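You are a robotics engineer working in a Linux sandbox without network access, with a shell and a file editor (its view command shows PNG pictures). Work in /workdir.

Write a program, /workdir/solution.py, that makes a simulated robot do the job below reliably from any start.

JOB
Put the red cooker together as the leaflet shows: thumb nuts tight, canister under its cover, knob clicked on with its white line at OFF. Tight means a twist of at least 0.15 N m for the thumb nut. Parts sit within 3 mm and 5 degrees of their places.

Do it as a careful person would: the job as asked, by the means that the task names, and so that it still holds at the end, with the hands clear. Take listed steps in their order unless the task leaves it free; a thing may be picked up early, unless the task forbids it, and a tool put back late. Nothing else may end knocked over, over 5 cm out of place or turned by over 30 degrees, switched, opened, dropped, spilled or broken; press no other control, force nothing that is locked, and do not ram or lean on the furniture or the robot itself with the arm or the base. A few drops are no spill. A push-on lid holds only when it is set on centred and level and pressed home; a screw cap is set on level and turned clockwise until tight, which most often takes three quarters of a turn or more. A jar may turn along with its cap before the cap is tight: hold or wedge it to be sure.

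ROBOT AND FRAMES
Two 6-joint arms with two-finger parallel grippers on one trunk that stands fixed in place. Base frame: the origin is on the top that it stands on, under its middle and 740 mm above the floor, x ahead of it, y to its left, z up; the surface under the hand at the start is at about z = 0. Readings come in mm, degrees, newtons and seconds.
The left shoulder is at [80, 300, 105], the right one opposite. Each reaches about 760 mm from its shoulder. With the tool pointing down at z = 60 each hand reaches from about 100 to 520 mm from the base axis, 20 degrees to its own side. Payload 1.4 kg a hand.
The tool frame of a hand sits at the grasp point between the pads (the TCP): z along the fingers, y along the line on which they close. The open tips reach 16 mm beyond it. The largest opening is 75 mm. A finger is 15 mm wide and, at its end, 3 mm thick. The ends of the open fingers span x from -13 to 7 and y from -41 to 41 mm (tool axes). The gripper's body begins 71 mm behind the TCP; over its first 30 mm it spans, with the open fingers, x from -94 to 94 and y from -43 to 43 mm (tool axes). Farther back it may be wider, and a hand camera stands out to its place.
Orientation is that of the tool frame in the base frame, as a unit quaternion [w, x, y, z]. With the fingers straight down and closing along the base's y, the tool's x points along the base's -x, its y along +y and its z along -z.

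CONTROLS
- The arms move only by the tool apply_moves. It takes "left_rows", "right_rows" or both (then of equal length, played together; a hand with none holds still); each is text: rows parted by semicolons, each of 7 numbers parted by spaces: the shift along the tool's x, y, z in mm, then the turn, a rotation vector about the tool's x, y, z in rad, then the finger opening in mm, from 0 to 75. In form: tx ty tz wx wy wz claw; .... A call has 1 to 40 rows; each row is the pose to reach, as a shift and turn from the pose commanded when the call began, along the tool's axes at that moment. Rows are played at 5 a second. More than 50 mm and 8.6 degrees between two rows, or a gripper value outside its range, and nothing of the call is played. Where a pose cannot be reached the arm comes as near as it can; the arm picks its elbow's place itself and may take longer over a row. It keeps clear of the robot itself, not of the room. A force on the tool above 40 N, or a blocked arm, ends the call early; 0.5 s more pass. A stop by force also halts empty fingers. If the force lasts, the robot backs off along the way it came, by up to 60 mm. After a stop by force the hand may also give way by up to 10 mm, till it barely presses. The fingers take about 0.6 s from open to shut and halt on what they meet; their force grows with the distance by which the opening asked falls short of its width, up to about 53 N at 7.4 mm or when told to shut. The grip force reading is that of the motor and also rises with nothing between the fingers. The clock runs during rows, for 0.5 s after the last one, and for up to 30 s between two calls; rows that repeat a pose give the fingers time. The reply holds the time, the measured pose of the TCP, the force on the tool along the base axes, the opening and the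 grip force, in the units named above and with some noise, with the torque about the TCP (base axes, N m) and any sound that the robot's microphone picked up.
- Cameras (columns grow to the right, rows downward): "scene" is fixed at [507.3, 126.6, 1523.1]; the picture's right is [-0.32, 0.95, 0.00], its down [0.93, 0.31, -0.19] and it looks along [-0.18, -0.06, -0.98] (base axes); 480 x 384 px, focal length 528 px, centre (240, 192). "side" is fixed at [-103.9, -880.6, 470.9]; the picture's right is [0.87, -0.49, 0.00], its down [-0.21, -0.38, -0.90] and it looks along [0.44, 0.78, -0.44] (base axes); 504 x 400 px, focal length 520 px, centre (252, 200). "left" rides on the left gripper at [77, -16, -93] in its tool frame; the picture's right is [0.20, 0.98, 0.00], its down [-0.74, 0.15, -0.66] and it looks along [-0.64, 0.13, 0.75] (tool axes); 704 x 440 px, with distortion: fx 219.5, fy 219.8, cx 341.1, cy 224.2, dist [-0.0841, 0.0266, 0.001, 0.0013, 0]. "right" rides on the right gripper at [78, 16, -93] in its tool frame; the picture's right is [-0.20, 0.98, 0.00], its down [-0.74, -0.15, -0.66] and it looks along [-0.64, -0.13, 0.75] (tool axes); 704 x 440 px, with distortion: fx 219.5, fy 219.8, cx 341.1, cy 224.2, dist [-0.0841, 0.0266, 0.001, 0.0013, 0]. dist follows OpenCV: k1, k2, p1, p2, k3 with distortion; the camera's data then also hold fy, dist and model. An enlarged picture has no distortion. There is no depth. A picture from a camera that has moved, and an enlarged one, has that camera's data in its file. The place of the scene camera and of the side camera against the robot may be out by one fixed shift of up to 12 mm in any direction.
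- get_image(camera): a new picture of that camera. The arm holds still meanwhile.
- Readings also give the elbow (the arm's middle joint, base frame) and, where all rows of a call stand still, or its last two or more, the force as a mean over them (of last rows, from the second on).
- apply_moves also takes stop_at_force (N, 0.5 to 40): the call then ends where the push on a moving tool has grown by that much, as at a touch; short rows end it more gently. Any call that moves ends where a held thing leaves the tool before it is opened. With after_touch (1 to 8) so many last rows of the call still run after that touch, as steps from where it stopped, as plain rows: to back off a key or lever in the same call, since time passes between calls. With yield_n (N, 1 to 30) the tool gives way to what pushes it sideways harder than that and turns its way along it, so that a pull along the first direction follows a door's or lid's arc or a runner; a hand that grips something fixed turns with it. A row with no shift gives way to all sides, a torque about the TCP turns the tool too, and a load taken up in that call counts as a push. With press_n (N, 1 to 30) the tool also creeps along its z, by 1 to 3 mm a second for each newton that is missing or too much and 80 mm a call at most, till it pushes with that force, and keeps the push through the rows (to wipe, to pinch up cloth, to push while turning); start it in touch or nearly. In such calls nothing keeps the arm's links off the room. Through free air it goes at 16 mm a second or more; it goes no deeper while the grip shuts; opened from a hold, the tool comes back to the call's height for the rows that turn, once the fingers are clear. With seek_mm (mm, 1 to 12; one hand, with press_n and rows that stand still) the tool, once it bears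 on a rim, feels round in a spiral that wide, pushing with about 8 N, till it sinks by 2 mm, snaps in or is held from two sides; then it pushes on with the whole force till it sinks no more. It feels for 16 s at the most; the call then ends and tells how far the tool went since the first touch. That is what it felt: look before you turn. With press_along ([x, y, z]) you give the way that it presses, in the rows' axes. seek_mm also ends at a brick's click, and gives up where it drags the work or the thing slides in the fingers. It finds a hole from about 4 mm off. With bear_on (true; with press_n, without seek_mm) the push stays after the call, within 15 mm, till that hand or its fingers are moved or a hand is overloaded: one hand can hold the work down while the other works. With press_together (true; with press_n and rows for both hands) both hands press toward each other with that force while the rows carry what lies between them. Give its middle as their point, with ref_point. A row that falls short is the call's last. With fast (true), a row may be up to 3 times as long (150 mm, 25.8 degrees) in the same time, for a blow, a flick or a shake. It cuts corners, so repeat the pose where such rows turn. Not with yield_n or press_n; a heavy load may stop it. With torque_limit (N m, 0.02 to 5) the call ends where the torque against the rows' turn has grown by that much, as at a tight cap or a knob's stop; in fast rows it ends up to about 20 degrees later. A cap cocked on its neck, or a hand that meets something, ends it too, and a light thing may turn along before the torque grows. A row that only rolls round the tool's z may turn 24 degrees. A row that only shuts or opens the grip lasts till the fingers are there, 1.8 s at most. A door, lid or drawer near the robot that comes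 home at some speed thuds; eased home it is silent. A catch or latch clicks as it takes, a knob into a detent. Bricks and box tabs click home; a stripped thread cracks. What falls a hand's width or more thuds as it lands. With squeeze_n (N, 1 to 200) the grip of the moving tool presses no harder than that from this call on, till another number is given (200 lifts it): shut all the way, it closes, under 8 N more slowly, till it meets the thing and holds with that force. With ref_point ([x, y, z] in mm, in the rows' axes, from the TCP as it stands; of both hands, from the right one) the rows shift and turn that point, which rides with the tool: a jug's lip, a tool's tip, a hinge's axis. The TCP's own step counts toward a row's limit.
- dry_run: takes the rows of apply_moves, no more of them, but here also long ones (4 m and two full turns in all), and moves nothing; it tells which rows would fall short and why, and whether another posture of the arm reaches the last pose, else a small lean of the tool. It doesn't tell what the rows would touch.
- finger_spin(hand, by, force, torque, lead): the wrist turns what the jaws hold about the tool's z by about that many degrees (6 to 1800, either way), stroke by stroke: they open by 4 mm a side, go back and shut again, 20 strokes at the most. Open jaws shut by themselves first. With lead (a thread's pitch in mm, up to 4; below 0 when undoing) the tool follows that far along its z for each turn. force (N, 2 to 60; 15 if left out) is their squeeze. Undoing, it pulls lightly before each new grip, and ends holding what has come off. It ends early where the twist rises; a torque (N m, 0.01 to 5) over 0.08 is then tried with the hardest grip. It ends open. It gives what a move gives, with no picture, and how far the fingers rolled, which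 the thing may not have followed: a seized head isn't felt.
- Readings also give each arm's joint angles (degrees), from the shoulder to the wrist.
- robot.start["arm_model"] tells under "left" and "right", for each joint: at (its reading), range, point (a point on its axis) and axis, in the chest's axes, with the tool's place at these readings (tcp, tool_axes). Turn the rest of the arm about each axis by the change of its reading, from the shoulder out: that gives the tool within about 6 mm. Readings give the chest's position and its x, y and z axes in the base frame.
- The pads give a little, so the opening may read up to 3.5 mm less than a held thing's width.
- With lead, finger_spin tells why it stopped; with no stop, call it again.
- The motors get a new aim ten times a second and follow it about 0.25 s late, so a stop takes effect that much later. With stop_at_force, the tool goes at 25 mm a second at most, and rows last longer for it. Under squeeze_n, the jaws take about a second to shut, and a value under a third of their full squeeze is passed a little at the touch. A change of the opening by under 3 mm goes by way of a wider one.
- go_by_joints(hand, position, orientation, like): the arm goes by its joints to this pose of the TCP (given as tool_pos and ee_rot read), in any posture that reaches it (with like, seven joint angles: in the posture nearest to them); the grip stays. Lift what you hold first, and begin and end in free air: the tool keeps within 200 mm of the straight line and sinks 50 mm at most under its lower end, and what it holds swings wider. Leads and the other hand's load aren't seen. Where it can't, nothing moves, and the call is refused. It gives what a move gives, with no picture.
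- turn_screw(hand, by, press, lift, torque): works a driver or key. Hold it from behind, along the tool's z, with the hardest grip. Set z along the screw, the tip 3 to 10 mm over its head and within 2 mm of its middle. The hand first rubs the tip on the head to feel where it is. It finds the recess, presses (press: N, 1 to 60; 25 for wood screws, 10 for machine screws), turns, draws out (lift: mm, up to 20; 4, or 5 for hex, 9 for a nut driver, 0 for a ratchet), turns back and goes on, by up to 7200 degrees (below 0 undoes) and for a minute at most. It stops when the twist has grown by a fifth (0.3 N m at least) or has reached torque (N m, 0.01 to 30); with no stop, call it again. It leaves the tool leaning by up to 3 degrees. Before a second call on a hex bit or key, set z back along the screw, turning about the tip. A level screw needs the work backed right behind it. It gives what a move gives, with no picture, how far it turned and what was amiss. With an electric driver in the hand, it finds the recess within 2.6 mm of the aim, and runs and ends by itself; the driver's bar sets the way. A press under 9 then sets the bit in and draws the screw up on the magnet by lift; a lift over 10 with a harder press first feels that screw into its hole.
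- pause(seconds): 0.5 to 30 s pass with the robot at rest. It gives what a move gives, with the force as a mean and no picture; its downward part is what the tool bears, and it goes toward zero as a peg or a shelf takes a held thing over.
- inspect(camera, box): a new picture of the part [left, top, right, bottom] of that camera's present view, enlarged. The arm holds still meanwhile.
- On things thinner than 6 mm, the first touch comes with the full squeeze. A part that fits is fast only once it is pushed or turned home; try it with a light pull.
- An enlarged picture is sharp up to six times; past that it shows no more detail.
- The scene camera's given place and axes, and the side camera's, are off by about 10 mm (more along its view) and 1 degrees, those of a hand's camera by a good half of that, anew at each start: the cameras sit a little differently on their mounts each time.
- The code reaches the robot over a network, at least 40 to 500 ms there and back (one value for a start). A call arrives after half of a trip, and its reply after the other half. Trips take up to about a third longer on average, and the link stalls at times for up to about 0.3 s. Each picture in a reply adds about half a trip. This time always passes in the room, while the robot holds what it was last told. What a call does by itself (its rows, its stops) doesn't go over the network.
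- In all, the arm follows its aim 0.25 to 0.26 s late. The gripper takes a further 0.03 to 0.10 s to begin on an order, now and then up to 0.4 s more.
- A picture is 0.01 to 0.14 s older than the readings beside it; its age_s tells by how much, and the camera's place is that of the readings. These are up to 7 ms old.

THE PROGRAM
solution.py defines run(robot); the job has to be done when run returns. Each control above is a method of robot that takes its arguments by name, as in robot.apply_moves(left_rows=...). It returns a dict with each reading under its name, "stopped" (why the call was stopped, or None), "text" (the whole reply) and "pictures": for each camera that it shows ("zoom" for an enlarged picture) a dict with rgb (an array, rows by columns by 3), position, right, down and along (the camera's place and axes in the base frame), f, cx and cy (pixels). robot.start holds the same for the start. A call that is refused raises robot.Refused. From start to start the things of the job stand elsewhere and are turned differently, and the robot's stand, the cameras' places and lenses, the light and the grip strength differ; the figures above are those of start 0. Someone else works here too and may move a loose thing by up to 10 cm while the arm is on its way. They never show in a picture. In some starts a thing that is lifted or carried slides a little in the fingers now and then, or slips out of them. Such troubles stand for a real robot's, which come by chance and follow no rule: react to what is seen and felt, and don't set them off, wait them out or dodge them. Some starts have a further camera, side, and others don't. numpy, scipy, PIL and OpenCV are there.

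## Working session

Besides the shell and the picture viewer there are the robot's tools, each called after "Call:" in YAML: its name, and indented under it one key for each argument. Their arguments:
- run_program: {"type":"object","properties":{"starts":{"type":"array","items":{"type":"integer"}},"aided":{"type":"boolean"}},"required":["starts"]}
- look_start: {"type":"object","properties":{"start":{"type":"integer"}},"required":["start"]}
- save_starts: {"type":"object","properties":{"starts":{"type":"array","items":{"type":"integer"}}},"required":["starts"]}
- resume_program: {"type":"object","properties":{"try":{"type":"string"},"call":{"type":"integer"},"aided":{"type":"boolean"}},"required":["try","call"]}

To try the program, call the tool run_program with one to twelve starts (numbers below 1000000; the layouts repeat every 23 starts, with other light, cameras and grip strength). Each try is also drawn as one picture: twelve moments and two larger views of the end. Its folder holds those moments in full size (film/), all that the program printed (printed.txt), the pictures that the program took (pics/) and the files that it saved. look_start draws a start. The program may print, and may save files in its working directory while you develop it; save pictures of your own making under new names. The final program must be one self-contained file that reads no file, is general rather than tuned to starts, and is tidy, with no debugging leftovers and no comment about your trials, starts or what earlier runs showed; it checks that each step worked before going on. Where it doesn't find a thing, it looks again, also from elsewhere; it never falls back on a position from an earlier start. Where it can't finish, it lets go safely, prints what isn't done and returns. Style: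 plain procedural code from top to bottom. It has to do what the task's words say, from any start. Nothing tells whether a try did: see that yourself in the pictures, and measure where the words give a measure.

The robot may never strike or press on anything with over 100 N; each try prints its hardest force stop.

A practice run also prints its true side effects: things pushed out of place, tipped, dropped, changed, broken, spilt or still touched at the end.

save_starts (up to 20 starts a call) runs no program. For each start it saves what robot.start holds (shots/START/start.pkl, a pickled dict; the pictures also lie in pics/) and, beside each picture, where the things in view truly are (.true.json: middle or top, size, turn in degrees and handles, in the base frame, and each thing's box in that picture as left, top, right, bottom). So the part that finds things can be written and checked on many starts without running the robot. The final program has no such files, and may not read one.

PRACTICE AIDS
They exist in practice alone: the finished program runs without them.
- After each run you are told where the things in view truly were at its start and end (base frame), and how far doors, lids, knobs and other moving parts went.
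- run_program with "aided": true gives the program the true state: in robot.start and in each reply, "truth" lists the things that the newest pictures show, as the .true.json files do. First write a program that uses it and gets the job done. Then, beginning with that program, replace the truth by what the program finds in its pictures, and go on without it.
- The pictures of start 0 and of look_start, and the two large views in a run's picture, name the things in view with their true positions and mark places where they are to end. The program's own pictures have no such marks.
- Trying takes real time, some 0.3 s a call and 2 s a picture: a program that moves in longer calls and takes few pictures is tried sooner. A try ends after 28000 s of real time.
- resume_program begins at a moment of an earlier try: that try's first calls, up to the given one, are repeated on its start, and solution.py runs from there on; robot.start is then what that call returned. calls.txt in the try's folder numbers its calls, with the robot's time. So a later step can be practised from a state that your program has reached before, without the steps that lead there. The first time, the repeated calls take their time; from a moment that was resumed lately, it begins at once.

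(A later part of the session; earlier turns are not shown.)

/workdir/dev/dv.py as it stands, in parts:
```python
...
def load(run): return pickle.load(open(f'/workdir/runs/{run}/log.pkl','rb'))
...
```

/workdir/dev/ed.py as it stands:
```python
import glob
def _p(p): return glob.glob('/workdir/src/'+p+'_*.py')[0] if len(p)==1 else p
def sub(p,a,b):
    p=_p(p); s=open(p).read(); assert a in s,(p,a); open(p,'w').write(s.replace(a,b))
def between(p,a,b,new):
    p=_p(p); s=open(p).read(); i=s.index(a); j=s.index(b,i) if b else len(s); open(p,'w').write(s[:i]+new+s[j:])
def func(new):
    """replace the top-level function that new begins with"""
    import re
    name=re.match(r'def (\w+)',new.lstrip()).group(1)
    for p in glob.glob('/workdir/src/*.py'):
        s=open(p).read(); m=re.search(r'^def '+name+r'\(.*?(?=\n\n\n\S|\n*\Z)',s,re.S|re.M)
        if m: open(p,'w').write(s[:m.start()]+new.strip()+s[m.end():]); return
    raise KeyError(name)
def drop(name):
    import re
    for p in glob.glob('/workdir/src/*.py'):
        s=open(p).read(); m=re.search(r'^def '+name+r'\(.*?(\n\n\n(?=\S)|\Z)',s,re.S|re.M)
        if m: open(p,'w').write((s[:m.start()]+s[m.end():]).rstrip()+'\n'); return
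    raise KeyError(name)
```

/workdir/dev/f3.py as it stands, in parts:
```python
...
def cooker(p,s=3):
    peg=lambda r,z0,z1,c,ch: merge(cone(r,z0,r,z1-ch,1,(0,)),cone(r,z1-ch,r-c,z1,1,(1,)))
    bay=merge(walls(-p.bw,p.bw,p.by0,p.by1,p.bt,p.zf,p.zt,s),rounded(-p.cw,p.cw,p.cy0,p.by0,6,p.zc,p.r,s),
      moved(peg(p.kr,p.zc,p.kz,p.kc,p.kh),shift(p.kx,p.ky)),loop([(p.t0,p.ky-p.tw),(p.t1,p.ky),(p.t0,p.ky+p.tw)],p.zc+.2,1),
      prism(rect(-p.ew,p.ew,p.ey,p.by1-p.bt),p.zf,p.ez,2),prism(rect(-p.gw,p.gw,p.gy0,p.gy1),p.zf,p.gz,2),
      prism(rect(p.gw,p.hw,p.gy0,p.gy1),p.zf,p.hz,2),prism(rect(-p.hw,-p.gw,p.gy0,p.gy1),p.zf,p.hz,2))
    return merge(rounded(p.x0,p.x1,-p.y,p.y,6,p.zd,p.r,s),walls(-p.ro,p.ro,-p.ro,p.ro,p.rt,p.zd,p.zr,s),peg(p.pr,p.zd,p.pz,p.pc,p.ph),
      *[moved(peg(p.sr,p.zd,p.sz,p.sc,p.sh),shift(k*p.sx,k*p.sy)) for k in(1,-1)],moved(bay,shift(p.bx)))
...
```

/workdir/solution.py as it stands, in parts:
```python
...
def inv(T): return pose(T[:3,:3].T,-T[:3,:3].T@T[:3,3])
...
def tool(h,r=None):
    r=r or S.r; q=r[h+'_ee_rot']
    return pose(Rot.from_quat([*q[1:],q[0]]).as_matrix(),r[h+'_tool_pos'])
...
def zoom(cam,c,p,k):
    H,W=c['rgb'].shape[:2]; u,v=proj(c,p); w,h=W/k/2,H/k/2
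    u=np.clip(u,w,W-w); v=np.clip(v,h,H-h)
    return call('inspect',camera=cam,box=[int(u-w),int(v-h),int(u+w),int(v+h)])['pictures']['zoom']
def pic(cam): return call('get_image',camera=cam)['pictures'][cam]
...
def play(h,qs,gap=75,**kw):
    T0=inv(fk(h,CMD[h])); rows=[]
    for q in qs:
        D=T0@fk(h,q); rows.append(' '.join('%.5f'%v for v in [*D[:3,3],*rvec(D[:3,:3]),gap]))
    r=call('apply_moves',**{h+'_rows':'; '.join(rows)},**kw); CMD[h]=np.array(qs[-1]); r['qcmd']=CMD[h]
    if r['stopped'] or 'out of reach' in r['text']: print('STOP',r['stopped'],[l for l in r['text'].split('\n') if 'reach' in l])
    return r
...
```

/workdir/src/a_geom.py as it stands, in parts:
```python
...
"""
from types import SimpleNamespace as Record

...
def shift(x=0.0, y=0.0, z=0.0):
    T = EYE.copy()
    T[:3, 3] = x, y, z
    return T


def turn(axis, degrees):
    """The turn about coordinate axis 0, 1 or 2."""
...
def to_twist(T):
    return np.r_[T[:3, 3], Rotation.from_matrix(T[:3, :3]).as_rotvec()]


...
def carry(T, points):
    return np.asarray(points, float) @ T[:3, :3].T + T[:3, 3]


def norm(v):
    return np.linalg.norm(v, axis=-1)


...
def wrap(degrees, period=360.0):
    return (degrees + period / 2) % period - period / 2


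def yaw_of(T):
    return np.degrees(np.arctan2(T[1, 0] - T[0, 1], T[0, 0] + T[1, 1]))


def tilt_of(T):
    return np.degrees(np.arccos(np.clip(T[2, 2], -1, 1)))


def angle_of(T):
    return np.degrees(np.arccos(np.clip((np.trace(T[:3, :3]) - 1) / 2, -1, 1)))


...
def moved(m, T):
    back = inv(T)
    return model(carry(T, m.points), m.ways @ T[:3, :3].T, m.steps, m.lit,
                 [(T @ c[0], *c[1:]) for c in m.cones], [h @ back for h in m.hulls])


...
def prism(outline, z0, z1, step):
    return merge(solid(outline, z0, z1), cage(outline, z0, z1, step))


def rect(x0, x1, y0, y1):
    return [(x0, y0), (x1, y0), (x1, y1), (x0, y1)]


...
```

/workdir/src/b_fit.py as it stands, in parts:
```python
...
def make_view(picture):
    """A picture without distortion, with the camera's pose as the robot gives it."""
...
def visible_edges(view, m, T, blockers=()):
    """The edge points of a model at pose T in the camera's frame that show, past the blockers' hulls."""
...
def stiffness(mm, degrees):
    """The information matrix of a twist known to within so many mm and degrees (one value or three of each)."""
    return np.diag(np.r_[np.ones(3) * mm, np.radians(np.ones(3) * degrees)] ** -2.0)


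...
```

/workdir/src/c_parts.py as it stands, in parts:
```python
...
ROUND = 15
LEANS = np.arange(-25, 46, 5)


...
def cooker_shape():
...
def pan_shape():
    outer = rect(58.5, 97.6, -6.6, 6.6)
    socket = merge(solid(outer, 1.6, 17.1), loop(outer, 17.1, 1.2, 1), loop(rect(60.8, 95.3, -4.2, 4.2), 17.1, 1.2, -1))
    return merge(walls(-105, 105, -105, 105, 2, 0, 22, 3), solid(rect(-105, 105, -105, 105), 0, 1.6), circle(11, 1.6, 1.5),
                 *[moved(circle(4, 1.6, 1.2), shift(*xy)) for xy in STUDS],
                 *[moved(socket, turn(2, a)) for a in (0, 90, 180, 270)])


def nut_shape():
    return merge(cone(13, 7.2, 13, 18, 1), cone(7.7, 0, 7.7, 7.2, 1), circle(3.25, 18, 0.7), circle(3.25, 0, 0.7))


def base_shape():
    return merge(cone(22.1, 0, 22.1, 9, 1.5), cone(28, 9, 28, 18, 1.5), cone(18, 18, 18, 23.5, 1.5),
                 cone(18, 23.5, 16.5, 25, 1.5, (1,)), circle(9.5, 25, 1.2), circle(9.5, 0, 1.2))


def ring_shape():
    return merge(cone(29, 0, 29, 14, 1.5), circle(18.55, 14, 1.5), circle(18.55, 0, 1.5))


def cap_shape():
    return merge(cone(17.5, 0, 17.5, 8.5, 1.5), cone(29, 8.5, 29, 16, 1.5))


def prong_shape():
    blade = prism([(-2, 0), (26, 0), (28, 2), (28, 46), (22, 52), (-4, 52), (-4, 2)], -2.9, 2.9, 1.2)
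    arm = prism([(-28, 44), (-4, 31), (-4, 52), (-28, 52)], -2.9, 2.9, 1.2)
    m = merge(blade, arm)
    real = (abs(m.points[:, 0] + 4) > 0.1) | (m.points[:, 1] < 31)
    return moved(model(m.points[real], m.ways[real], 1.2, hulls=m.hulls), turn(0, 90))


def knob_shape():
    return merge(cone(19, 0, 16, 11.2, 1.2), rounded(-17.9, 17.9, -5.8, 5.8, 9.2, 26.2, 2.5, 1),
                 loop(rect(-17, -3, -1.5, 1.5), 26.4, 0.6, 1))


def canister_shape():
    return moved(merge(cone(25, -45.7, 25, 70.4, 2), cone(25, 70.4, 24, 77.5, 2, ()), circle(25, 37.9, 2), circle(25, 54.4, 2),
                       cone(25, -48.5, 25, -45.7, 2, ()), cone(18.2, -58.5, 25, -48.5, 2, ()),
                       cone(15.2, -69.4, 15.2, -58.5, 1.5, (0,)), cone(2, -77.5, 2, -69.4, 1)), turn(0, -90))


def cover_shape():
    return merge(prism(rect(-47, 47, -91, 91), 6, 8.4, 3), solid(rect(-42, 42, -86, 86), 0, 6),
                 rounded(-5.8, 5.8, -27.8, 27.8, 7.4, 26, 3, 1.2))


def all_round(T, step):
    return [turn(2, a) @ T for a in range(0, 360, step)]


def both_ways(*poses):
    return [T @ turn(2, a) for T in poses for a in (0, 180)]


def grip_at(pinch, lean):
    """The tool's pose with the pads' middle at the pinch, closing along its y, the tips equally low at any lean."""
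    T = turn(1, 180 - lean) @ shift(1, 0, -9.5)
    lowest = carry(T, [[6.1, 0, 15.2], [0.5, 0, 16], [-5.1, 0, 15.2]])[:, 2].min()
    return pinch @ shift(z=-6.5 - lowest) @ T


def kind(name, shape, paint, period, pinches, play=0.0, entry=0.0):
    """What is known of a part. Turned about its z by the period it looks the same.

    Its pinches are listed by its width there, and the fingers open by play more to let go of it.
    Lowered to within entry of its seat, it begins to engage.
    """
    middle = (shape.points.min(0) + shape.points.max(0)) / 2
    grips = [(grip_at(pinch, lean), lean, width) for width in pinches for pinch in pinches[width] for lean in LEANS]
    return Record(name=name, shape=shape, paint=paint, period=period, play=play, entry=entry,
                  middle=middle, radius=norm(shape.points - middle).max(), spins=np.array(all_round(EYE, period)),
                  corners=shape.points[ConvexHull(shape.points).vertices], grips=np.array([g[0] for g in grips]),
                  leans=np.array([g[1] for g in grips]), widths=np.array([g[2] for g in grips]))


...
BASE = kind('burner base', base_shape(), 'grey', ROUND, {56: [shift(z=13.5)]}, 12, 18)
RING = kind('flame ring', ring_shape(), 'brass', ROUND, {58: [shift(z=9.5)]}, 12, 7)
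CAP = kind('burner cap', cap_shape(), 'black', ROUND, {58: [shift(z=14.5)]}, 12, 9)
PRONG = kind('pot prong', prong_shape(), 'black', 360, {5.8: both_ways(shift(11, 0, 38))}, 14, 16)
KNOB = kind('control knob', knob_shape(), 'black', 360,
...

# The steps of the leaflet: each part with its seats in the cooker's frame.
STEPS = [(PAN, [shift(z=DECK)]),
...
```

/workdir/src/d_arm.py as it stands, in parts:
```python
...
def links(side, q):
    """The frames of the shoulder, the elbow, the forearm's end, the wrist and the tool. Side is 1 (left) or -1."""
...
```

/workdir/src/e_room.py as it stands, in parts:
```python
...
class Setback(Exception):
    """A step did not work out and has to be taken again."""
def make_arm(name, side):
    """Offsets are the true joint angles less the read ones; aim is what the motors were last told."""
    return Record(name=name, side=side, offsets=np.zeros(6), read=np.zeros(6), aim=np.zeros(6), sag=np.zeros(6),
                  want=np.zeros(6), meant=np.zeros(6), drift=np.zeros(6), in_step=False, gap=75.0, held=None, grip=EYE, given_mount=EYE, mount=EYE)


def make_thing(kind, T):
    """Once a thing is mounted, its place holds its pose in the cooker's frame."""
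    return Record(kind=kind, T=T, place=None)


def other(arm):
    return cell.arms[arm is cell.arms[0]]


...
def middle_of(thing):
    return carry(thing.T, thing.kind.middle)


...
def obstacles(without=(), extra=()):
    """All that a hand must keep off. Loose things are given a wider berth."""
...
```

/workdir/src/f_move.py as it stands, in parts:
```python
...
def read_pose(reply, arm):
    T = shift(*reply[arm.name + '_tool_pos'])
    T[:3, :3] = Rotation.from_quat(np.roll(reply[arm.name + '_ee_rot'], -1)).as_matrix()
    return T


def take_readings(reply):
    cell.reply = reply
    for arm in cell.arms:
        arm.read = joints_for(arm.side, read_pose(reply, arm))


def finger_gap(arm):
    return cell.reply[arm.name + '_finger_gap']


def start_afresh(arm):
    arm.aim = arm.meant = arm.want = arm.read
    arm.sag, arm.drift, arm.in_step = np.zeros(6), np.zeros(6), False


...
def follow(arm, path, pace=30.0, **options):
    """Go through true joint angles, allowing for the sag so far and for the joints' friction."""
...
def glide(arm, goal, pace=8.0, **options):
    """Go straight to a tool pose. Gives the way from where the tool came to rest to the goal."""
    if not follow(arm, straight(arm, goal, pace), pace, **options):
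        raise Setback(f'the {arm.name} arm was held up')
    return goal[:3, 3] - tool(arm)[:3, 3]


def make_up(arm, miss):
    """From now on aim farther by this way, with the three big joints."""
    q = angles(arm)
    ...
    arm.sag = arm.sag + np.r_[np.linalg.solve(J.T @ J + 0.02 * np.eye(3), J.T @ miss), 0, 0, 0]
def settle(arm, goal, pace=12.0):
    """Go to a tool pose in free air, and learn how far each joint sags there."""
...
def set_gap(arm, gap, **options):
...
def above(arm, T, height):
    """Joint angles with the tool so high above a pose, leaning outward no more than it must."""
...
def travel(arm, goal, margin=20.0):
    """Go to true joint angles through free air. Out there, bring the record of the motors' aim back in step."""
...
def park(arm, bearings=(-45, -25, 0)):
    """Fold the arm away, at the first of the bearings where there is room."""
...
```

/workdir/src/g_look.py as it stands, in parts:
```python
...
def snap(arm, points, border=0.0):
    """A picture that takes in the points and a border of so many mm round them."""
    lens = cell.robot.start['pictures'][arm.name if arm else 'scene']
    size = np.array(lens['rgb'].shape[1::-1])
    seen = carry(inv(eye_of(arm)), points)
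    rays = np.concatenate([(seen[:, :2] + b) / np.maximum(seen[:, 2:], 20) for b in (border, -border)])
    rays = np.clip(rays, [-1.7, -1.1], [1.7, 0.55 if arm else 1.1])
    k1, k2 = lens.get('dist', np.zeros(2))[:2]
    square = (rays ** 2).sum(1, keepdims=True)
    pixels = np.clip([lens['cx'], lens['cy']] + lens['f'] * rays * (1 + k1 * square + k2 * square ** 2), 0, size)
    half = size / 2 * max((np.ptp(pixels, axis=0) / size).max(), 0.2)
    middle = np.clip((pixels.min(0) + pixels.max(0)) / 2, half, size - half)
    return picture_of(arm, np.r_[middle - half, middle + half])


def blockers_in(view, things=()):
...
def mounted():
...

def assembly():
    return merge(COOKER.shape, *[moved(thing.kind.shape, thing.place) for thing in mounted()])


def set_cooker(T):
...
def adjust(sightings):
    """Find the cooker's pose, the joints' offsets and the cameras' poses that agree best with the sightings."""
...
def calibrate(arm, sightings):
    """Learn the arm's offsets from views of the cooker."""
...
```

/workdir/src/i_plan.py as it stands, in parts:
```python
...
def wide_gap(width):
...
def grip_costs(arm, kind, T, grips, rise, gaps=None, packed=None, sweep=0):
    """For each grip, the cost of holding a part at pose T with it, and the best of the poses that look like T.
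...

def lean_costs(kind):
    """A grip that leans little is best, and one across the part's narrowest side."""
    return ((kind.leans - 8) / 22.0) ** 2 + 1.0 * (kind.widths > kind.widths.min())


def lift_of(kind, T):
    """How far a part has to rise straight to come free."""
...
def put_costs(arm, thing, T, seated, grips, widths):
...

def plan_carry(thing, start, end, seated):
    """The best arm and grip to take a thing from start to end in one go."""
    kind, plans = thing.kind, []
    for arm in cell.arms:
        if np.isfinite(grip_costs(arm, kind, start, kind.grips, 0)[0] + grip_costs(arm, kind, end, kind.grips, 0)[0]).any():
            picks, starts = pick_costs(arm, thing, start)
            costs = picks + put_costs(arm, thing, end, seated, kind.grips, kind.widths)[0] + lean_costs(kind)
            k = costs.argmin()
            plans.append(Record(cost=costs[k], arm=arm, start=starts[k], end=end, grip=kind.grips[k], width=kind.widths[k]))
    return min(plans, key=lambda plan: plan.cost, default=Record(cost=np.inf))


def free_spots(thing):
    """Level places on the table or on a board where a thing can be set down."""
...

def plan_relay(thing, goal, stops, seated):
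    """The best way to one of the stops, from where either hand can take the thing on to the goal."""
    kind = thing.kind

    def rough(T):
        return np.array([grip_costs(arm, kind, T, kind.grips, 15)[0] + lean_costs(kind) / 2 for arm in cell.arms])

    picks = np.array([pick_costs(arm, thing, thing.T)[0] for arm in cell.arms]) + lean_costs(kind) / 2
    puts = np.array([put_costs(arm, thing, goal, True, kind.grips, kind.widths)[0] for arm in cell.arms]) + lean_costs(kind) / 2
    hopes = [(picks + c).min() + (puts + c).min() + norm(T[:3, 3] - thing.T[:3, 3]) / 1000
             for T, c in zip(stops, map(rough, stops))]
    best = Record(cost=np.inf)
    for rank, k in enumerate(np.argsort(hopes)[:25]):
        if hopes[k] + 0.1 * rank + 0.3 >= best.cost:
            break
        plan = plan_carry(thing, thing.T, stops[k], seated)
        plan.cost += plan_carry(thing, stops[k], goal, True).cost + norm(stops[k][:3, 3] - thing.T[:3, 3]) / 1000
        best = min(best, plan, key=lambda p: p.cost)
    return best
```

```bash
cd /workdir && python3 - <<'EOF'
import sys; sys.path.insert(0,'/workdir/dev')
from ed import *
between('c','def kind(','# The steps of','''def kind(name, shape, paint, period, play=0.0, entry=0.0, pinches=()):
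    """What is known of a part. Turned about its z by the period it looks the same.

    The fingers open by play to let go of it. Lowered to within entry of its seat, it begins to engage.
    Its pinches come in groups with its width there, the best group first.
    """
    middle = (shape.points.min(0) + shape.points.max(0)) / 2
    grips = [(grip_at(pinch, lean), width, ((lean - 8) / 22) ** 2 + rank)
             for rank, (width, group) in enumerate(pinches) for pinch in group for lean in range(-25, 46, 5)]
    return Record(name=name, shape=shape, paint=paint, period=period, play=play, entry=entry,
                  middle=middle, radius=norm(shape.points - middle).max(), spins=np.array(all_round(EYE, period)),
                  corners=shape.points[ConvexHull(shape.points).vertices], grips=np.array([g[0] for g in grips]),
                  widths=np.array([g[1] for g in grips]), dislike=np.array([g[2] for g in grips]))


ACROSS = turn(2, 90)
COOKER = kind('cooker', cooker_shape(), 'red', 360)
BOARD = kind('board', prism(rect(-170, 170, -130, 130), 0, 8, 5), 'grey', 180)
PAN = kind('drip pan', pan_shape(), 'black', 180, 12, 20,
           [(2, both_ways(*[turn(2, a) @ shift(x, 104, 14.5) for a in (0, 90) for x in (-26, 26)]))])
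NUT = kind('thumb nut', nut_shape(), 'brass', ROUND, 10, 9, [(26, [shift(z=13)])])
BASE = kind('burner base', base_shape(), 'grey', ROUND, 12, 18, [(56, [shift(z=13.5)])])
RING = kind('flame ring', ring_shape(), 'brass', ROUND, 12, 7, [(58, [shift(z=9.5)])])
CAP = kind('burner cap', cap_shape(), 'black', ROUND, 12, 9, [(58, [shift(z=14.5)])])
PRONG = kind('pot prong', prong_shape(), 'black', 360, 14, 16, [(5.8, both_ways(shift(11, 0, 38)))])
KNOB = kind('control knob', knob_shape(), 'black', 360, 14, 10,
            [(11.6, both_ways(shift(z=20))), (35.8, both_ways(shift(z=20) @ ACROSS))])
CANISTER = kind('gas canister', canister_shape(), 'blue', 360, 6, 28,
                [(50, both_ways(*[shift(0, y, 2) @ ACROSS for y in ys])) for ys in ([8], [-20, 36])])
COVER = kind('canister cover', cover_shape(), 'red', 180, 14, 7, [(11.6, [shift(z=18) @ ACROSS]), (55.6, [shift(z=18)])])

''')
sub('c',"LEANS = np.arange(-25, 46, 5)\n","")
drop('lean_costs'); sub('i','lean_costs(kind)','kind.dislike')
sub('g',"cell.robot.start['pictures'][arm.name if arm else 'scene']","cell.lenses[arm.name if arm else 'scene']")
sub('i',"Record(cost=costs[k], arm=arm, start=starts[k], end=end, grip=kind.grips[k], width=kind.widths[k]))","Record(cost=costs[k], thing=thing, arm=arm, start=starts[k], end=end, seated=seated,\n                                grip=kind.grips[k], width=kind.widths[k], seat=None))")
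open('/workdir/src/i_plan.py','a').write('''

def plan_prongs(seats):
    """The first move of the cheapest series that fills the sockets. A prong may go from socket to socket."""
    prongs = [thing for thing in cell.things if thing.kind is PRONG]
    holders = [holder_of(PRONG, seat) for seat in seats] + [thing for thing in prongs if thing.place is None]
    poses = [thing.T if thing else cell.cooker.T @ seats[k] for k, thing in enumerate(holders)]
    moves, done = {}, set()
    queue = [(0.0, [bool(thing) for thing in holders], [])]
    best = (sum(queue[0][1][:4]), 0.0, [])
    while queue:
        cost, filled, series = heapq.heappop(queue)
        best = max(best, (sum(filled[:4]), -cost, series))
        if tuple(filled) in done:
            continue
        done.add(tuple(filled))
        for a in np.flatnonzero(filled):
            for b in np.flatnonzero(np.logical_not(filled[:4])):
                if (a, b) not in moves:
                    moves[a, b] = plan_carry(holders[a] or make_thing(PRONG, poses[a]), poses[a], poses[b], True, [holders[b]])
                if moves[a, b].cost < np.inf:
                    after = [(full and k != a) or k == b for k, full in enumerate(filled)]
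                    heapq.heappush(queue, (cost + moves[a, b].cost + 2, after, series + [(a, b)]))
    if not best[2]:
        return Record(cost=np.inf)
    plan = moves[best[2][0]]
    plan.seat = seats[best[2][0][1]]
    return plan


def plan_step(kind, seats):
    """The next move that brings a loose part to an empty seat, or nearer to it."""
    if kind is PRONG:
        return plan_prongs(seats)
    plans = []
    pairs = [(thing, seat) for thing in loose(kind) for seat in seats if not holder_of(kind, seat)]
    for thing, seat in pairs:
        plans.append(plan_carry(thing, thing.T, cell.cooker.T @ seat, True))
        plans[-1].seat = seat
    if min(plan.cost for plan in plans) > 3:
        thing, seat = pairs[0]
        plans.append(plan_relay(thing, cell.cooker.T @ seat))
    return min(plans, key=lambda plan: plan.cost)
''')
func('''def put_costs(arm, thing, T, seated, grips, widths, gone=()):
    kind = thing.kind
    return grip_costs(arm, kind, T, grips, kind.entry + 6 if seated else 12, widths + kind.play,
                      obstacles(without=[thing, *gone]), 3 if seated and kind is NUT else 0)''')
sub('i','def plan_carry(thing, start, end, seated):','def plan_carry(thing, start, end, seated, gone=()):')
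sub('i','kind.grips, kind.widths)[0] + kind.dislike\n','kind.grips, kind.widths, gone)[0] + kind.dislike\n')
sub('i','''def plan_relay(thing, goal, stops, seated):
    """The best way to one of the stops, from where either hand can take the thing on to the goal."""
    kind = thing.kind
''','''def plan_relay(thing, goal):
    """The best way to a free spot from where either hand can take the thing on to the goal."""
    kind, stops = thing.kind, free_spots(thing)
''')
sub('i',"plan_carry(thing, thing.T, stops[k], seated)","plan_carry(thing, thing.T, stops[k], False)")
sub('i',"        best = min(best, plan, key=lambda p: p.cost)\n    return best","        best = min(best, plan, key=lambda p: p.cost)\n    best.cost += 2\n    return best")
sub('g','def assembly():','''def loose(kind):
    return [thing for thing in cell.things if thing.kind is kind and thing.place is None]


def holder_of(kind, seat):
    return next((thing for thing in mounted() if thing.kind is kind and norm((thing.place - seat)[:3, 3]) < 20), None)


def assembly():''')
sub('a','from types import','import heapq\nfrom types import')
EOF
cat > src/j_job.py <<'EOF'


# ---------------------------------------------------------------- close looks

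def level(T, kind):
    """The pose set upright about the part's middle."""
    return shift(*carry(T, kind.middle)) @ turn(2, yaw_of(T)) @ shift(*-kind.middle)


def neighbours(thing):
    return [t for t in cell.things if t is not thing and t.kind is not BOARD
            and norm(middle_of(t) - middle_of(thing)) < t.kind.radius + thing.kind.radius + 60]


def look_at(arm, thing, reach):
    """Find a thing's pose with a hand's camera, within reach mm of where it is thought to be."""
    kind, centre = thing.kind, shift(*thing.kind.middle)
    view = snap(arm, carry(thing.T, kind.corners), reach + 4)
    swings = [EYE]
    if reach > 6:
        swings += [shift(z=7), shift(z=-7), *[turn(axis, a) for axis in (0, 1) for a in (-14, 14)]]
        swings += [turn(2, a) for a in (-8, -3, 3, 8) if kind.period != ROUND]
    behind = [t for t in neighbours(thing) if t.kind is COOKER or t.place is not None]
    fit = sight(view, kind.shape, [thing.T @ centre @ D @ inv(centre) for D in swings], reach,
                stiffness(reach, 8), behind)
    if tilt_of(fit.T) < 4:
        fit = sight(view, kind.shape, [level(fit.T, kind)], 1, stiffness(5, (0.4, 0.4, 5)), behind, keep=0)
    if fit.score < 0.3:
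        raise Setback(f'the {kind.name} is not where it was')
    thing.T = fit.T


def look_in_hand(arm):
    """Find how the held thing lies in the fingers."""
    thing = arm.held
    kind, pads = thing.kind, tool(arm) @ shift(z=9.5)
    view = snap(arm, carry(tool(arm) @ arm.grip, kind.corners), 8)
    guesses = [pads @ turn(1, a) @ shift(z=-9.5) @ arm.grip for a in (0, -8, 8)]
    fit = sight(view, kind.shape, guesses, 6, stiffness(4, 4))
    if fit.score < 0.25:
        raise Setback(f'the {kind.name} does not lie in the fingers as it should')
    arm.grip = inv(tool(arm)) @ fit.T


def look_at_cooker(arm, reach):
    """Find the cooker's pose as this arm has it in its present posture."""
    view = snap(arm, carry(cell.cooker.T, COOKER.shape.points), 5)
    pivot = shift(*carry(inv(cell.cooker.T), tool(arm)[:3, 3])[:2], DECK)
    guesses = [cell.cooker.T @ pivot @ shift(z=h) for h in (0, -reach / 2, reach / 2)]
    fit = sight(view, moved(assembly(), inv(pivot)), guesses, reach, stiffness(reach, 1), [arm.held] if arm.held else [])
    if fit.score < 0.25:
        raise Setback('the cooker is not where it was')
    set_cooker(fit.T @ inv(pivot))


# ---------------------------------------------------------------- picking up and putting down

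def steer(arm, goal, tolerance, tries):
    """Work the tool onto a pose, to within the tolerance sideways."""
    for _ in range(tries):
        miss = glide(arm, goal)
        if norm(miss[:2]) < tolerance and abs(miss[2]) < 1.5:
            break
        make_up(arm, 0.7 * miss)


def sink(arm, goal, step, push):
    """Lower the tool onto a pose in steps, until it is there or lags by push mm. Gives the height that is left."""
    height = left = tool(arm)[2, 3] - goal[2, 3]
    while left > 0.4 and left - height < push:
        height = max(height - step, min(height - 2, 0))
        miss = glide(arm, shift(z=height) @ goal, 3)
        left = height - miss[2]
        if miss[2] > -2:
            make_up(arm, miss * [0.6, 0.6, 0])
    return left


def rise(arm, height):
    """Go straight up, as far as the joints allow."""
    start = tool(arm)
    follow(arm, [above(arm, start, h) for h in np.linspace(0, height, int(height / 4) + 2)[1:]], 8)


def check_hold(arm):
    if abs(finger_gap(arm) + 1.5 - arm.width) > 3.5:
        raise Setback(f'the {arm.held.kind.name} is not in the fingers')


def pick(plan):
    arm, thing, kind = plan.arm, plan.thing, plan.thing.kind
    depth = carry(thing.T, kind.corners)[:, 2].max() - carry(thing.T @ plan.grip, [0, 0, 16])[2]
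    settle(arm, links(arm.side, above(arm, thing.T @ plan.grip, min(depth, 20) + 10))[-1])
    look_at(arm, thing, 5)
    goal = thing.T @ plan.grip
    steer(arm, shift(z=10) @ goal, 1.5, 3)
    steer(arm, shift(z=4) @ goal, 0.8, 3)
    sink(arm, goal, 2, 3)
    set_gap(arm, 0, squeeze_n=200)
    arm.held, arm.width, arm.grip = thing, plan.width, inv(tool(arm)) @ thing.T
    check_hold(arm)
    thing.place = None
    rise(arm, lift_of(kind, thing.T) + 25)
    check_hold(arm)
    look_in_hand(arm)


def hand_pose_for(plan):
    """The best tool pose that brings the held thing to the plan's end, and the spin of the thing that goes with it."""
    arm = plan.arm
    cost, end = put_costs(arm, plan.thing, plan.end, plan.seated, inv(arm.grip)[None], np.array([arm.width]))
    if cost[0] == np.inf:
        cost, end = put_costs(arm, plan.thing, plan.end, plan.seated, plan.grip[None], np.array([arm.width]))
    return inv(plan.end) @ end[0]


def let_go(arm):
    thing = arm.held
    thing.T = tool(arm) @ arm.grip
    set_gap(arm, arm.width + thing.kind.play)
    arm.held = None


def set_down(plan):
    arm = plan.arm
    end = plan.end @ hand_pose_for(plan)
    travel(arm, above(arm, end @ inv(arm.grip), 35))
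    check_hold(arm)
    look_in_hand(arm)
    goal = end @ inv(arm.grip)
    settle(arm, shift(z=12) @ goal)
    sink(arm, shift(z=-4) @ goal, 3, 4)
    let_go(arm)
    rise(arm, 40)


def off_seat(kind, place, seat):
    """How far a part is from its seat, in mm and in degrees."""
    D = inv(seat) @ place
    twist = 0 if kind.period == ROUND else wrap(yaw_of(D), kind.period)
    lean = np.degrees(np.arcsin(D[2, 1])) if kind is CANISTER else tilt_of(D)
    return norm(carry(D, kind.middle) - kind.middle), np.hypot(twist, lean)


def insert(plan):
    arm, thing, kind = plan.arm, plan.thing, plan.thing.kind
    seat = plan.seat @ hand_pose_for(plan)
    under = [t for t in mounted() if t.kind is {'pot prong': PAN, 'flame ring': BASE, 'burner cap': RING}.get(kind.name)]
    for t in under:
        seat = shift(*t.place[:2, 3]) @ turn(2, wrap(yaw_of(t.place), 90) * (t.kind is PAN)) @ seat

    def goal(height=0.0):
        return shift(z=height) @ cell.cooker.T @ seat @ inv(arm.grip)

    clear = 62 if kind is CANISTER else kind.entry
    travel(arm, above(arm, goal(), clear + 30))
    check_hold(arm)
    look_at_cooker(arm, 8)
    look_in_hand(arm)
    settle(arm, links(arm.side, above(arm, goal(), clear + 9))[-1])
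    look_at_cooker(arm, 2)
    check_hold(arm)
    look_in_hand(arm)
    steer(arm, goal(kind.entry + 5), 0.8, 3)
    steer(arm, goal(kind.entry + 2), 0.4, 6)
    left = sink(arm, goal(), 3, 10)
    print('left', left)
    if kind is KNOB:
        play(arm, [arm.aim] * 10, press_n=20, press_along=(tool(arm)[:3, :3].T @ -UP).tolist())
        start_afresh(arm)
    let_go(arm)
    rise(arm, 45 if kind is CANISTER else 28)
    look_at_cooker(arm, 4)
    look_at(arm, thing, 8)
    thing.place = inv(cell.cooker.T) @ thing.T
    print('off', off_seat(kind, thing.place, plan.seat), to_twist(inv(seat) @ thing.place))


def do_step(kind, seats):
    for _ in range(4 * len(seats) + 2):
        if all(holder_of(kind, seat) for seat in seats):
            return True
        plan = plan_step(kind, seats)
        arm, thing = plan.arm, plan.thing
        thing.T = plan.start
        park(other(arm))
        arm.gap = wide_gap(plan.width)
        travel(arm, above(arm, thing.T @ plan.grip, 60))
        look_at(arm, thing, 20)
        if norm((thing.T - plan.start)[:3, 3]) > 10 or angle_of(inv(thing.T) @ plan.start) > 8:
            continue
        pick(plan)
        insert(plan) if plan.seated else set_down(plan)
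    return False


def wake(robot):
    cell.robot, cell.lenses = robot, robot.start['pictures']
    cell.arms = [make_arm('left', 1), make_arm('right', -1)]
    cell.things, cell.fixtures, cell.cooker = [], [], None
    cell.scene = cell.given_scene = make_view(cell.lenses['scene']).T
    take_readings(robot.start)
    for arm in cell.arms:
        arm.mount = arm.seen_mount = arm.given_mount = inv(read_pose(robot.start, arm)) @ make_view(cell.lenses[arm.name]).T
        start_afresh(arm)


def get_ready():
    for arm in cell.arms:
        park(arm, [0])
    survey()
    view = snap(None, carry(cell.cooker.T, COOKER.corners), 30)
    sightings = [(view, sight(view, COOKER.shape, [cell.cooker.T], 30, stiffness(25, 2)))]
    adjust(sightings)
    for arm in cell.arms[::-1]:
        park(other(arm))
        calibrate(arm, sightings)


def run(robot):
    wake(robot)
    get_ready()
    for kind, seats in STEPS:
        do_step(kind, seats)
EOF
cat > dev/z_debug.py <<'EOF'


# ================= dev harness
import pickle, os, io, time, json, traceback, glob
np.set_printoptions(precision=2, suppress=True, linewidth=200)
KN = {'red cooker': COOKER, 'drip pan': PAN, 'thumb nut': NUT, 'burner base': BASE, 'flame ring': RING, 'burner cap': CAP, 'pot prong': PRONG,
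      'control knob': KNOB, 'blue gas canister': CANISTER, 'canister cover': COVER, 'grey draining board': BOARD, 'slotted draining board': BOARD}
KINDS_ = {k.name: k for k in KN.values()}
DEV = Record(log=[], n=0, truth=[], t0=time.time(), ck={}, overlay=True, quiet=False)
def tpose(t):
    k = KN[t['name']]; x, y, z = t['centre']
    if k is COOKER: return shift(x, y) @ turn(2, t['yaw']) @ shift(-47.3)
    if k is BOARD: return shift(x, y) @ turn(2, t['yaw'] + 90)
    return shift(x, y, z) @ turn(2, t['yaw']) @ shift(*-k.middle)
class Pk(pickle.Pickler):
    def persistent_id(self, o):
        if isinstance(o, Record) and hasattr(o, 'paint') and KINDS_.get(o.name) is o: return o.name
        if isinstance(o, Spy): return 'robot'
class Upk(pickle.Unpickler):
    def persistent_load(self, i): return KINDS_.get(i)
def say(*a): print('[%d]' % DEV.n, *a)
class Spy:
    def __init__(s, r): s.r = r; s.start = r.start; s.Refused = r.Refused; s.keep('start', {}, r.start)
    def keep(s, name, kw, r):
        d = {k: v for k, v in r.items() if k != 'pictures'}
        d['pictures'] = {c: {k: v for k, v in p.items() if k != 'rgb'} for c, p in r.get('pictures', {}).items()}
        if r.get('truth'): DEV.truth = r['truth']
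        DEV.log.append((DEV.n, name, kw, d, [(a.want.copy(), a.sag.copy(), a.drift.copy()) for a in getattr(cell, 'arms', [])]))
        if name != 'start':
            odd = [l for l in r.get('text', '').split('\n') if l and not l.startswith(('time_s', 'left_', 'right_', 'chest', 'left joints', 'right joints'))]
            if (odd or r.get('stopped')) and name != 'inspect': say('!!', name, r.get('stopped'), ' / '.join(odd)[:300])
    def __getattr__(s, name):
        def f(**kw):
            DEV.n += 1
            try: r = getattr(s.r, name)(**kw)
            except s.Refused as e:
                say('REFUSED', name, e); DEV.log.append((DEV.n, name, kw, dict(refused=str(e)), [])); raise
            s.keep(name, kw, r); return r
        return f
def tw(T): return to_twist(T) * [1, 1, 1, 57.3, 57.3, 57.3]
_sight = sight
def sight(view, m, guesses, reach, trust, behind=(), keep=5):
    fit = _sight(view, m, guesses, reach, trust, behind, keep)
    who = traceback.extract_stack()[-2].name
    if not DEV.quiet: say('  %s %.2f d' % (who, fit.score), fit.T[:3, 3] - guesses[0][:3, 3], 'a', tw(inv(guesses[0]) @ fit.T)[3:], 'sd', np.sqrt(np.diag(np.linalg.inv(fit.firmness + trust)))[:3])
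    DEV.log.append((DEV.n, 'fit', who, dict(score=fit.score, px=visible_edges(view, m, fit.seen, blockers_in(view, behind)).pixels.astype(np.float32)), []))
    return fit
def traced(name):
    f = globals()[name]
    def g(*a, **k):
        if name == 'plan_step':
            b = io.BytesIO(); Pk(b).dump(vars(cell)); open('ck%04d.pkl' % DEV.n, 'wb').write(b.getvalue())
        r = f(*a, **k)
        if name == 'plan_step' and r.cost < 1e9:
            say('PLAN %s %s cost %.1f' % (a[0].name, r.arm.name, r.cost), 'from', r.start[:3, 3], 'tilt %.0f' % tilt_of(r.start), 'to', r.end[:3, 3], 'seated', r.seated, 'lean %.0f' % np.degrees(np.arcsin(-r.grip[2, 0])), 'w', r.width, 't=%.0f cpu=%.0f' % (time.time() - DEV.t0, time.process_time()))
        if name == 'adjust': say('adjust', cell.cooker.T[:2, 3], '%.1f' % yaw_of(cell.cooker.T), *[x.offsets for x in cell.arms], tw(inv(cell.given_scene) @ cell.scene))
        if name == 'set_gap': say('  gap', a[1], '->', finger_gap(a[0]), cell.reply[a[0].name + '_grasp_force'])
        if name in ('insert', 'set_down'):
            say('TRUE', [(t['centre'], t['yaw'], t['tilt'], {k: v for k, v in t.items() if k not in ('name', 'centre', 'yaw', 'tilt', 'size', 'foot_top_z')}) for t in DEV.truth if KN.get(t['name']) is a[0].thing.kind or t['name'] == 'red cooker'])
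        return r
    globals()[name] = g
for _n in ('plan_step', 'adjust', 'set_gap', 'insert', 'set_down'): traced(_n)
if 'survey' not in globals():
    def survey():
        cell.things = [make_thing(KN[t['name']], tpose(t)) for t in cell.robot.start['truth'] if t['name'] in KN]
        cell.cooker = [t for t in cell.things if t.kind is COOKER][0]
_run = run
def run(robot):
    try:
        if RESUME:
            DEV.n = RESUME[1]
            vars(cell).update(Upk(open('/workdir/runs/%s/ck%04d.pkl' % tuple(RESUME), 'rb')).load()); cell.robot = Spy(robot)
            globals().update(wake=lambda r: None, get_ready=lambda: None)
            if 'experiment' in globals(): return experiment()
        _run(Spy(robot))
    except Exception:
        print(traceback.format_exc())
    finally:
        say('END t=%.0f cpu=%.0f' % (time.time() - DEV.t0, time.process_time()))
        pickle.dump(DEV.log, open('log.pkl', 'wb'))
EOF
cat > build.sh <<'EOF'
#!/bin/bash
# build.sh final | build.sh [run call [experiment.py]]
cd /workdir; cat src/[a-y]_*.py > solution.py
[ "$1" = final ] && exit
cat dev/z_debug.py >> solution.py
if [ -n "$2" ]; then echo "RESUME = ('$1', $2)" >> solution.py; else echo "RESUME = None" >> solution.py; fi
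[ -n "$3" ] && cat dev/$3 >> solution.py
python3 -c "import solution"
EOF
chmod +x build.sh; ./build.sh
```

```text
(no output)
```

Call:
run_program:
  starts: [0]
  aided: true

```text
start 0: the program ran to its end; ended at 303 s after 154 calls; force stops 0; side effects: none; picture: runs/011_start0/film.png
truly, at the start (base frame, mm): red cooker middle [385.0, 38.0, 42.0], turned -92.0 degrees; drip pan middle [420.0, 350.0, 19.0], turned -87.0 degrees; burner base middle [298.0, 531.0, 13.0], turned -132.0 degrees; flame ring middle [177.0, 445.0, 12.0], turned 180.0 degrees; burner cap middle [154.0, 210.0, 8.0], turned 160.0 degrees; pot prong middle [272.0, -187.0, 34.0], turned 180.0 degrees; pot prong middle [272.0, -234.0, 34.0], turned 180.0 degrees; pot prong middle [272.0, -281.0, 34.0], turned 180.0 degrees; pot prong middle [272.0, -328.0, 34.0], turned 180.0 degrees; blue gas canister middle [440.0, -199.0, 37.0], turned -90.0 degrees; canister cover middle [440.0, -302.0, 21.0], turned -90.0 degrees; thumb nut middle [231.0, -501.0, 9.0], turned 105.0 degrees; thumb nut middle [349.0, -496.0, 9.0], turned -52.0 degrees; control knob middle [209.0, -395.0, 21.0], turned 8.0 degrees; slotted draining board middle [375.0, -287.0, 13.0], turned -90.0 degrees; grey draining board middle [368.0, 349.0, 4.0], turned -89.0 degrees
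truly, at the end (base frame, mm): red cooker middle [385.0, 38.0, 42.0], turned -92.0 degrees; drip pan middle [387.0, 84.0, 71.0], turned -92.0 degrees; burner base middle [298.0, 531.0, 13.0], turned -132.0 degrees; flame ring middle [177.0, 445.0, 12.0], turned 180.0 degrees; burner cap middle [154.0, 210.0, 8.0], turned 160.0 degrees; pot prong middle [272.0, -187.0, 34.0], turned 180.0 degrees; pot prong middle [272.0, -234.0, 34.0], turned 180.0 degrees; pot prong middle [272.0, -281.0, 34.0], turned 180.0 degrees; pot prong middle [272.0, -328.0, 34.0], turned 180.0 degrees; blue gas canister middle [440.0, -199.0, 37.0], turned -90.0 degrees; canister cover middle [440.0, -302.0, 21.0], turned -90.0 degrees; thumb nut middle [156.0, -176.0, 9.0], turned -105.0 degrees; thumb nut middle [453.0, 28.0, 75.0], turned 25.0 degrees; control knob middle [209.0, -395.0, 21.0], turned 8.0 degrees; cooker leaflet middle [650.0, 33.0, 133.0], turned -90.0 degrees; grey draining board middle [368.0, 349.0, 4.0], turned -89.0 degrees
27 0.14 0.24]
[105]   look_in_hand 0.83 d [ 0.65  1.34 -0.28] a [-0.25 -0.03 -0.18] sd [0.26 0.14 0.24]
[114]   gap 36 -> 36.2 0.0
[115] TRUE [([385.0, 38.0, 42.0], -92.0, 0, {}), ([156.0, -176.0, 9.0], -105.0, 0, {}), ([349.0, -496.0, 9.0], -52.0, 0, {})]
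[115] PLAN thumb nut right cost 0.7 from [ 349. -496.    0.] tilt 0 to [454.66  17.67  71.09] seated True lean 25 w 26 t=440 cpu=59
[117]   look_at 0.79 d [-1.16 -2.56 -0.97] a [-1.79  0.94 -0.  ] sd [0.38 0.14 0.36]
[117]   look_at 0.73 d [ 0.4  -0.21 -0.43] a [-0.37  0.22 -0.01] sd [0.39 0.1  0.39]
[120]   look_at 0.77 d [-1.18 -0.    0.64] a [-1.4   0.35  3.37] sd [0.59 0.12 0.41]
[120]   look_at 0.73 d [ 0.22 -0.3  -0.28] a [-0.68  0.26  0.16] sd [0.28 0.08 0.19]
[125]   gap 0 -> 24.8 52.6
[127]   look_in_hand 0.82 d [-0.32 -0.44  0.11] a [ 0.2   0.44 -0.  ] sd [0.33 0.1  0.16]
[129]   look_at_cooker 0.52 d [ 1.93  2.51 -3.63] a [-0.01  0.94  0.17] sd [0.16 0.1  0.18]
[130]   look_in_hand 0.74 d [-0.14 -0.3   0.16] a [-0.09  0.14 -0.03] sd [0.34 0.11 0.16]
[134]   look_at_cooker 0.48 d [-0.42  1.4   1.13] a [-0.21  0.14  0.35] sd [0.16 0.1  0.17]
[135]   look_in_hand 0.80 d [ 0.27  0.26 -0.04] a [ 0.11 -0.2  -0.01] sd [0.33 0.1  0.16]
left 1.4595353165341152
[151]   gap 36 -> 35.8 0.1
[153]   look_at_cooker 0.50 d [ 0.61 -1.1  -1.32] a [ 0.14 -0.08 -0.38] sd [0.17 0.09 0.16]
[154]   look_at 0.35 d [ 4.01  3.51 -4.82] a [ 1.98  9.89 -0.21] sd [0.65 0.13 0.27]
off (np.float64(7.442375698421037), np.float64(9.84750617465373)) [ 5.62  0.26 -2.05  0.04  0.17  0.01]
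[154] TRUE [([385.0, 38.0, 42.0], -92.0, 0, {}), ([156.0, -176.0, 9.0], -105.0, 0, {}), ([453.0, 28.0, 75.0], 25.0, 52, {})]
[154] PLAN thumb nut right cost 1.7 from [ 158.15 -178.26   -2.28] tilt 1 to [339.47 150.76  71.68] seated True lean 30 w 26 t=582 cpu=64
Traceback (most recent call last):
  File "solution.py", line 1435, in run
    _run(Spy(robot))
    ~~~~^^^^^^^^^^^^
  File "solution.py", line 1360, in run
    do_step(kind, seats)
    ~~~~~~~^^^^^^^^^^^^^
  File "solution.py", line 1324, in do_step
    travel(arm, above(arm, thing.T @ plan.grip, 60))
    ~~~~~~^^^^^^^^^^^^^^^^^^^^^^^^^^^^^^^^^^^^^^^^^^
  File "solution.py", line 793, in travel
    if not follow(arm, route(arm, goal, margin), 22 if arm.held else 36):
                       ~~~~~^^^^^^^^^^^^^^^^^^^
  File "solution.py", line 787, in route
    raise Setback(f'the {arm.name} arm has no clear way')
<run_path>.Setback: the right arm has no clear way

[154] END t=583 cpu=65
```

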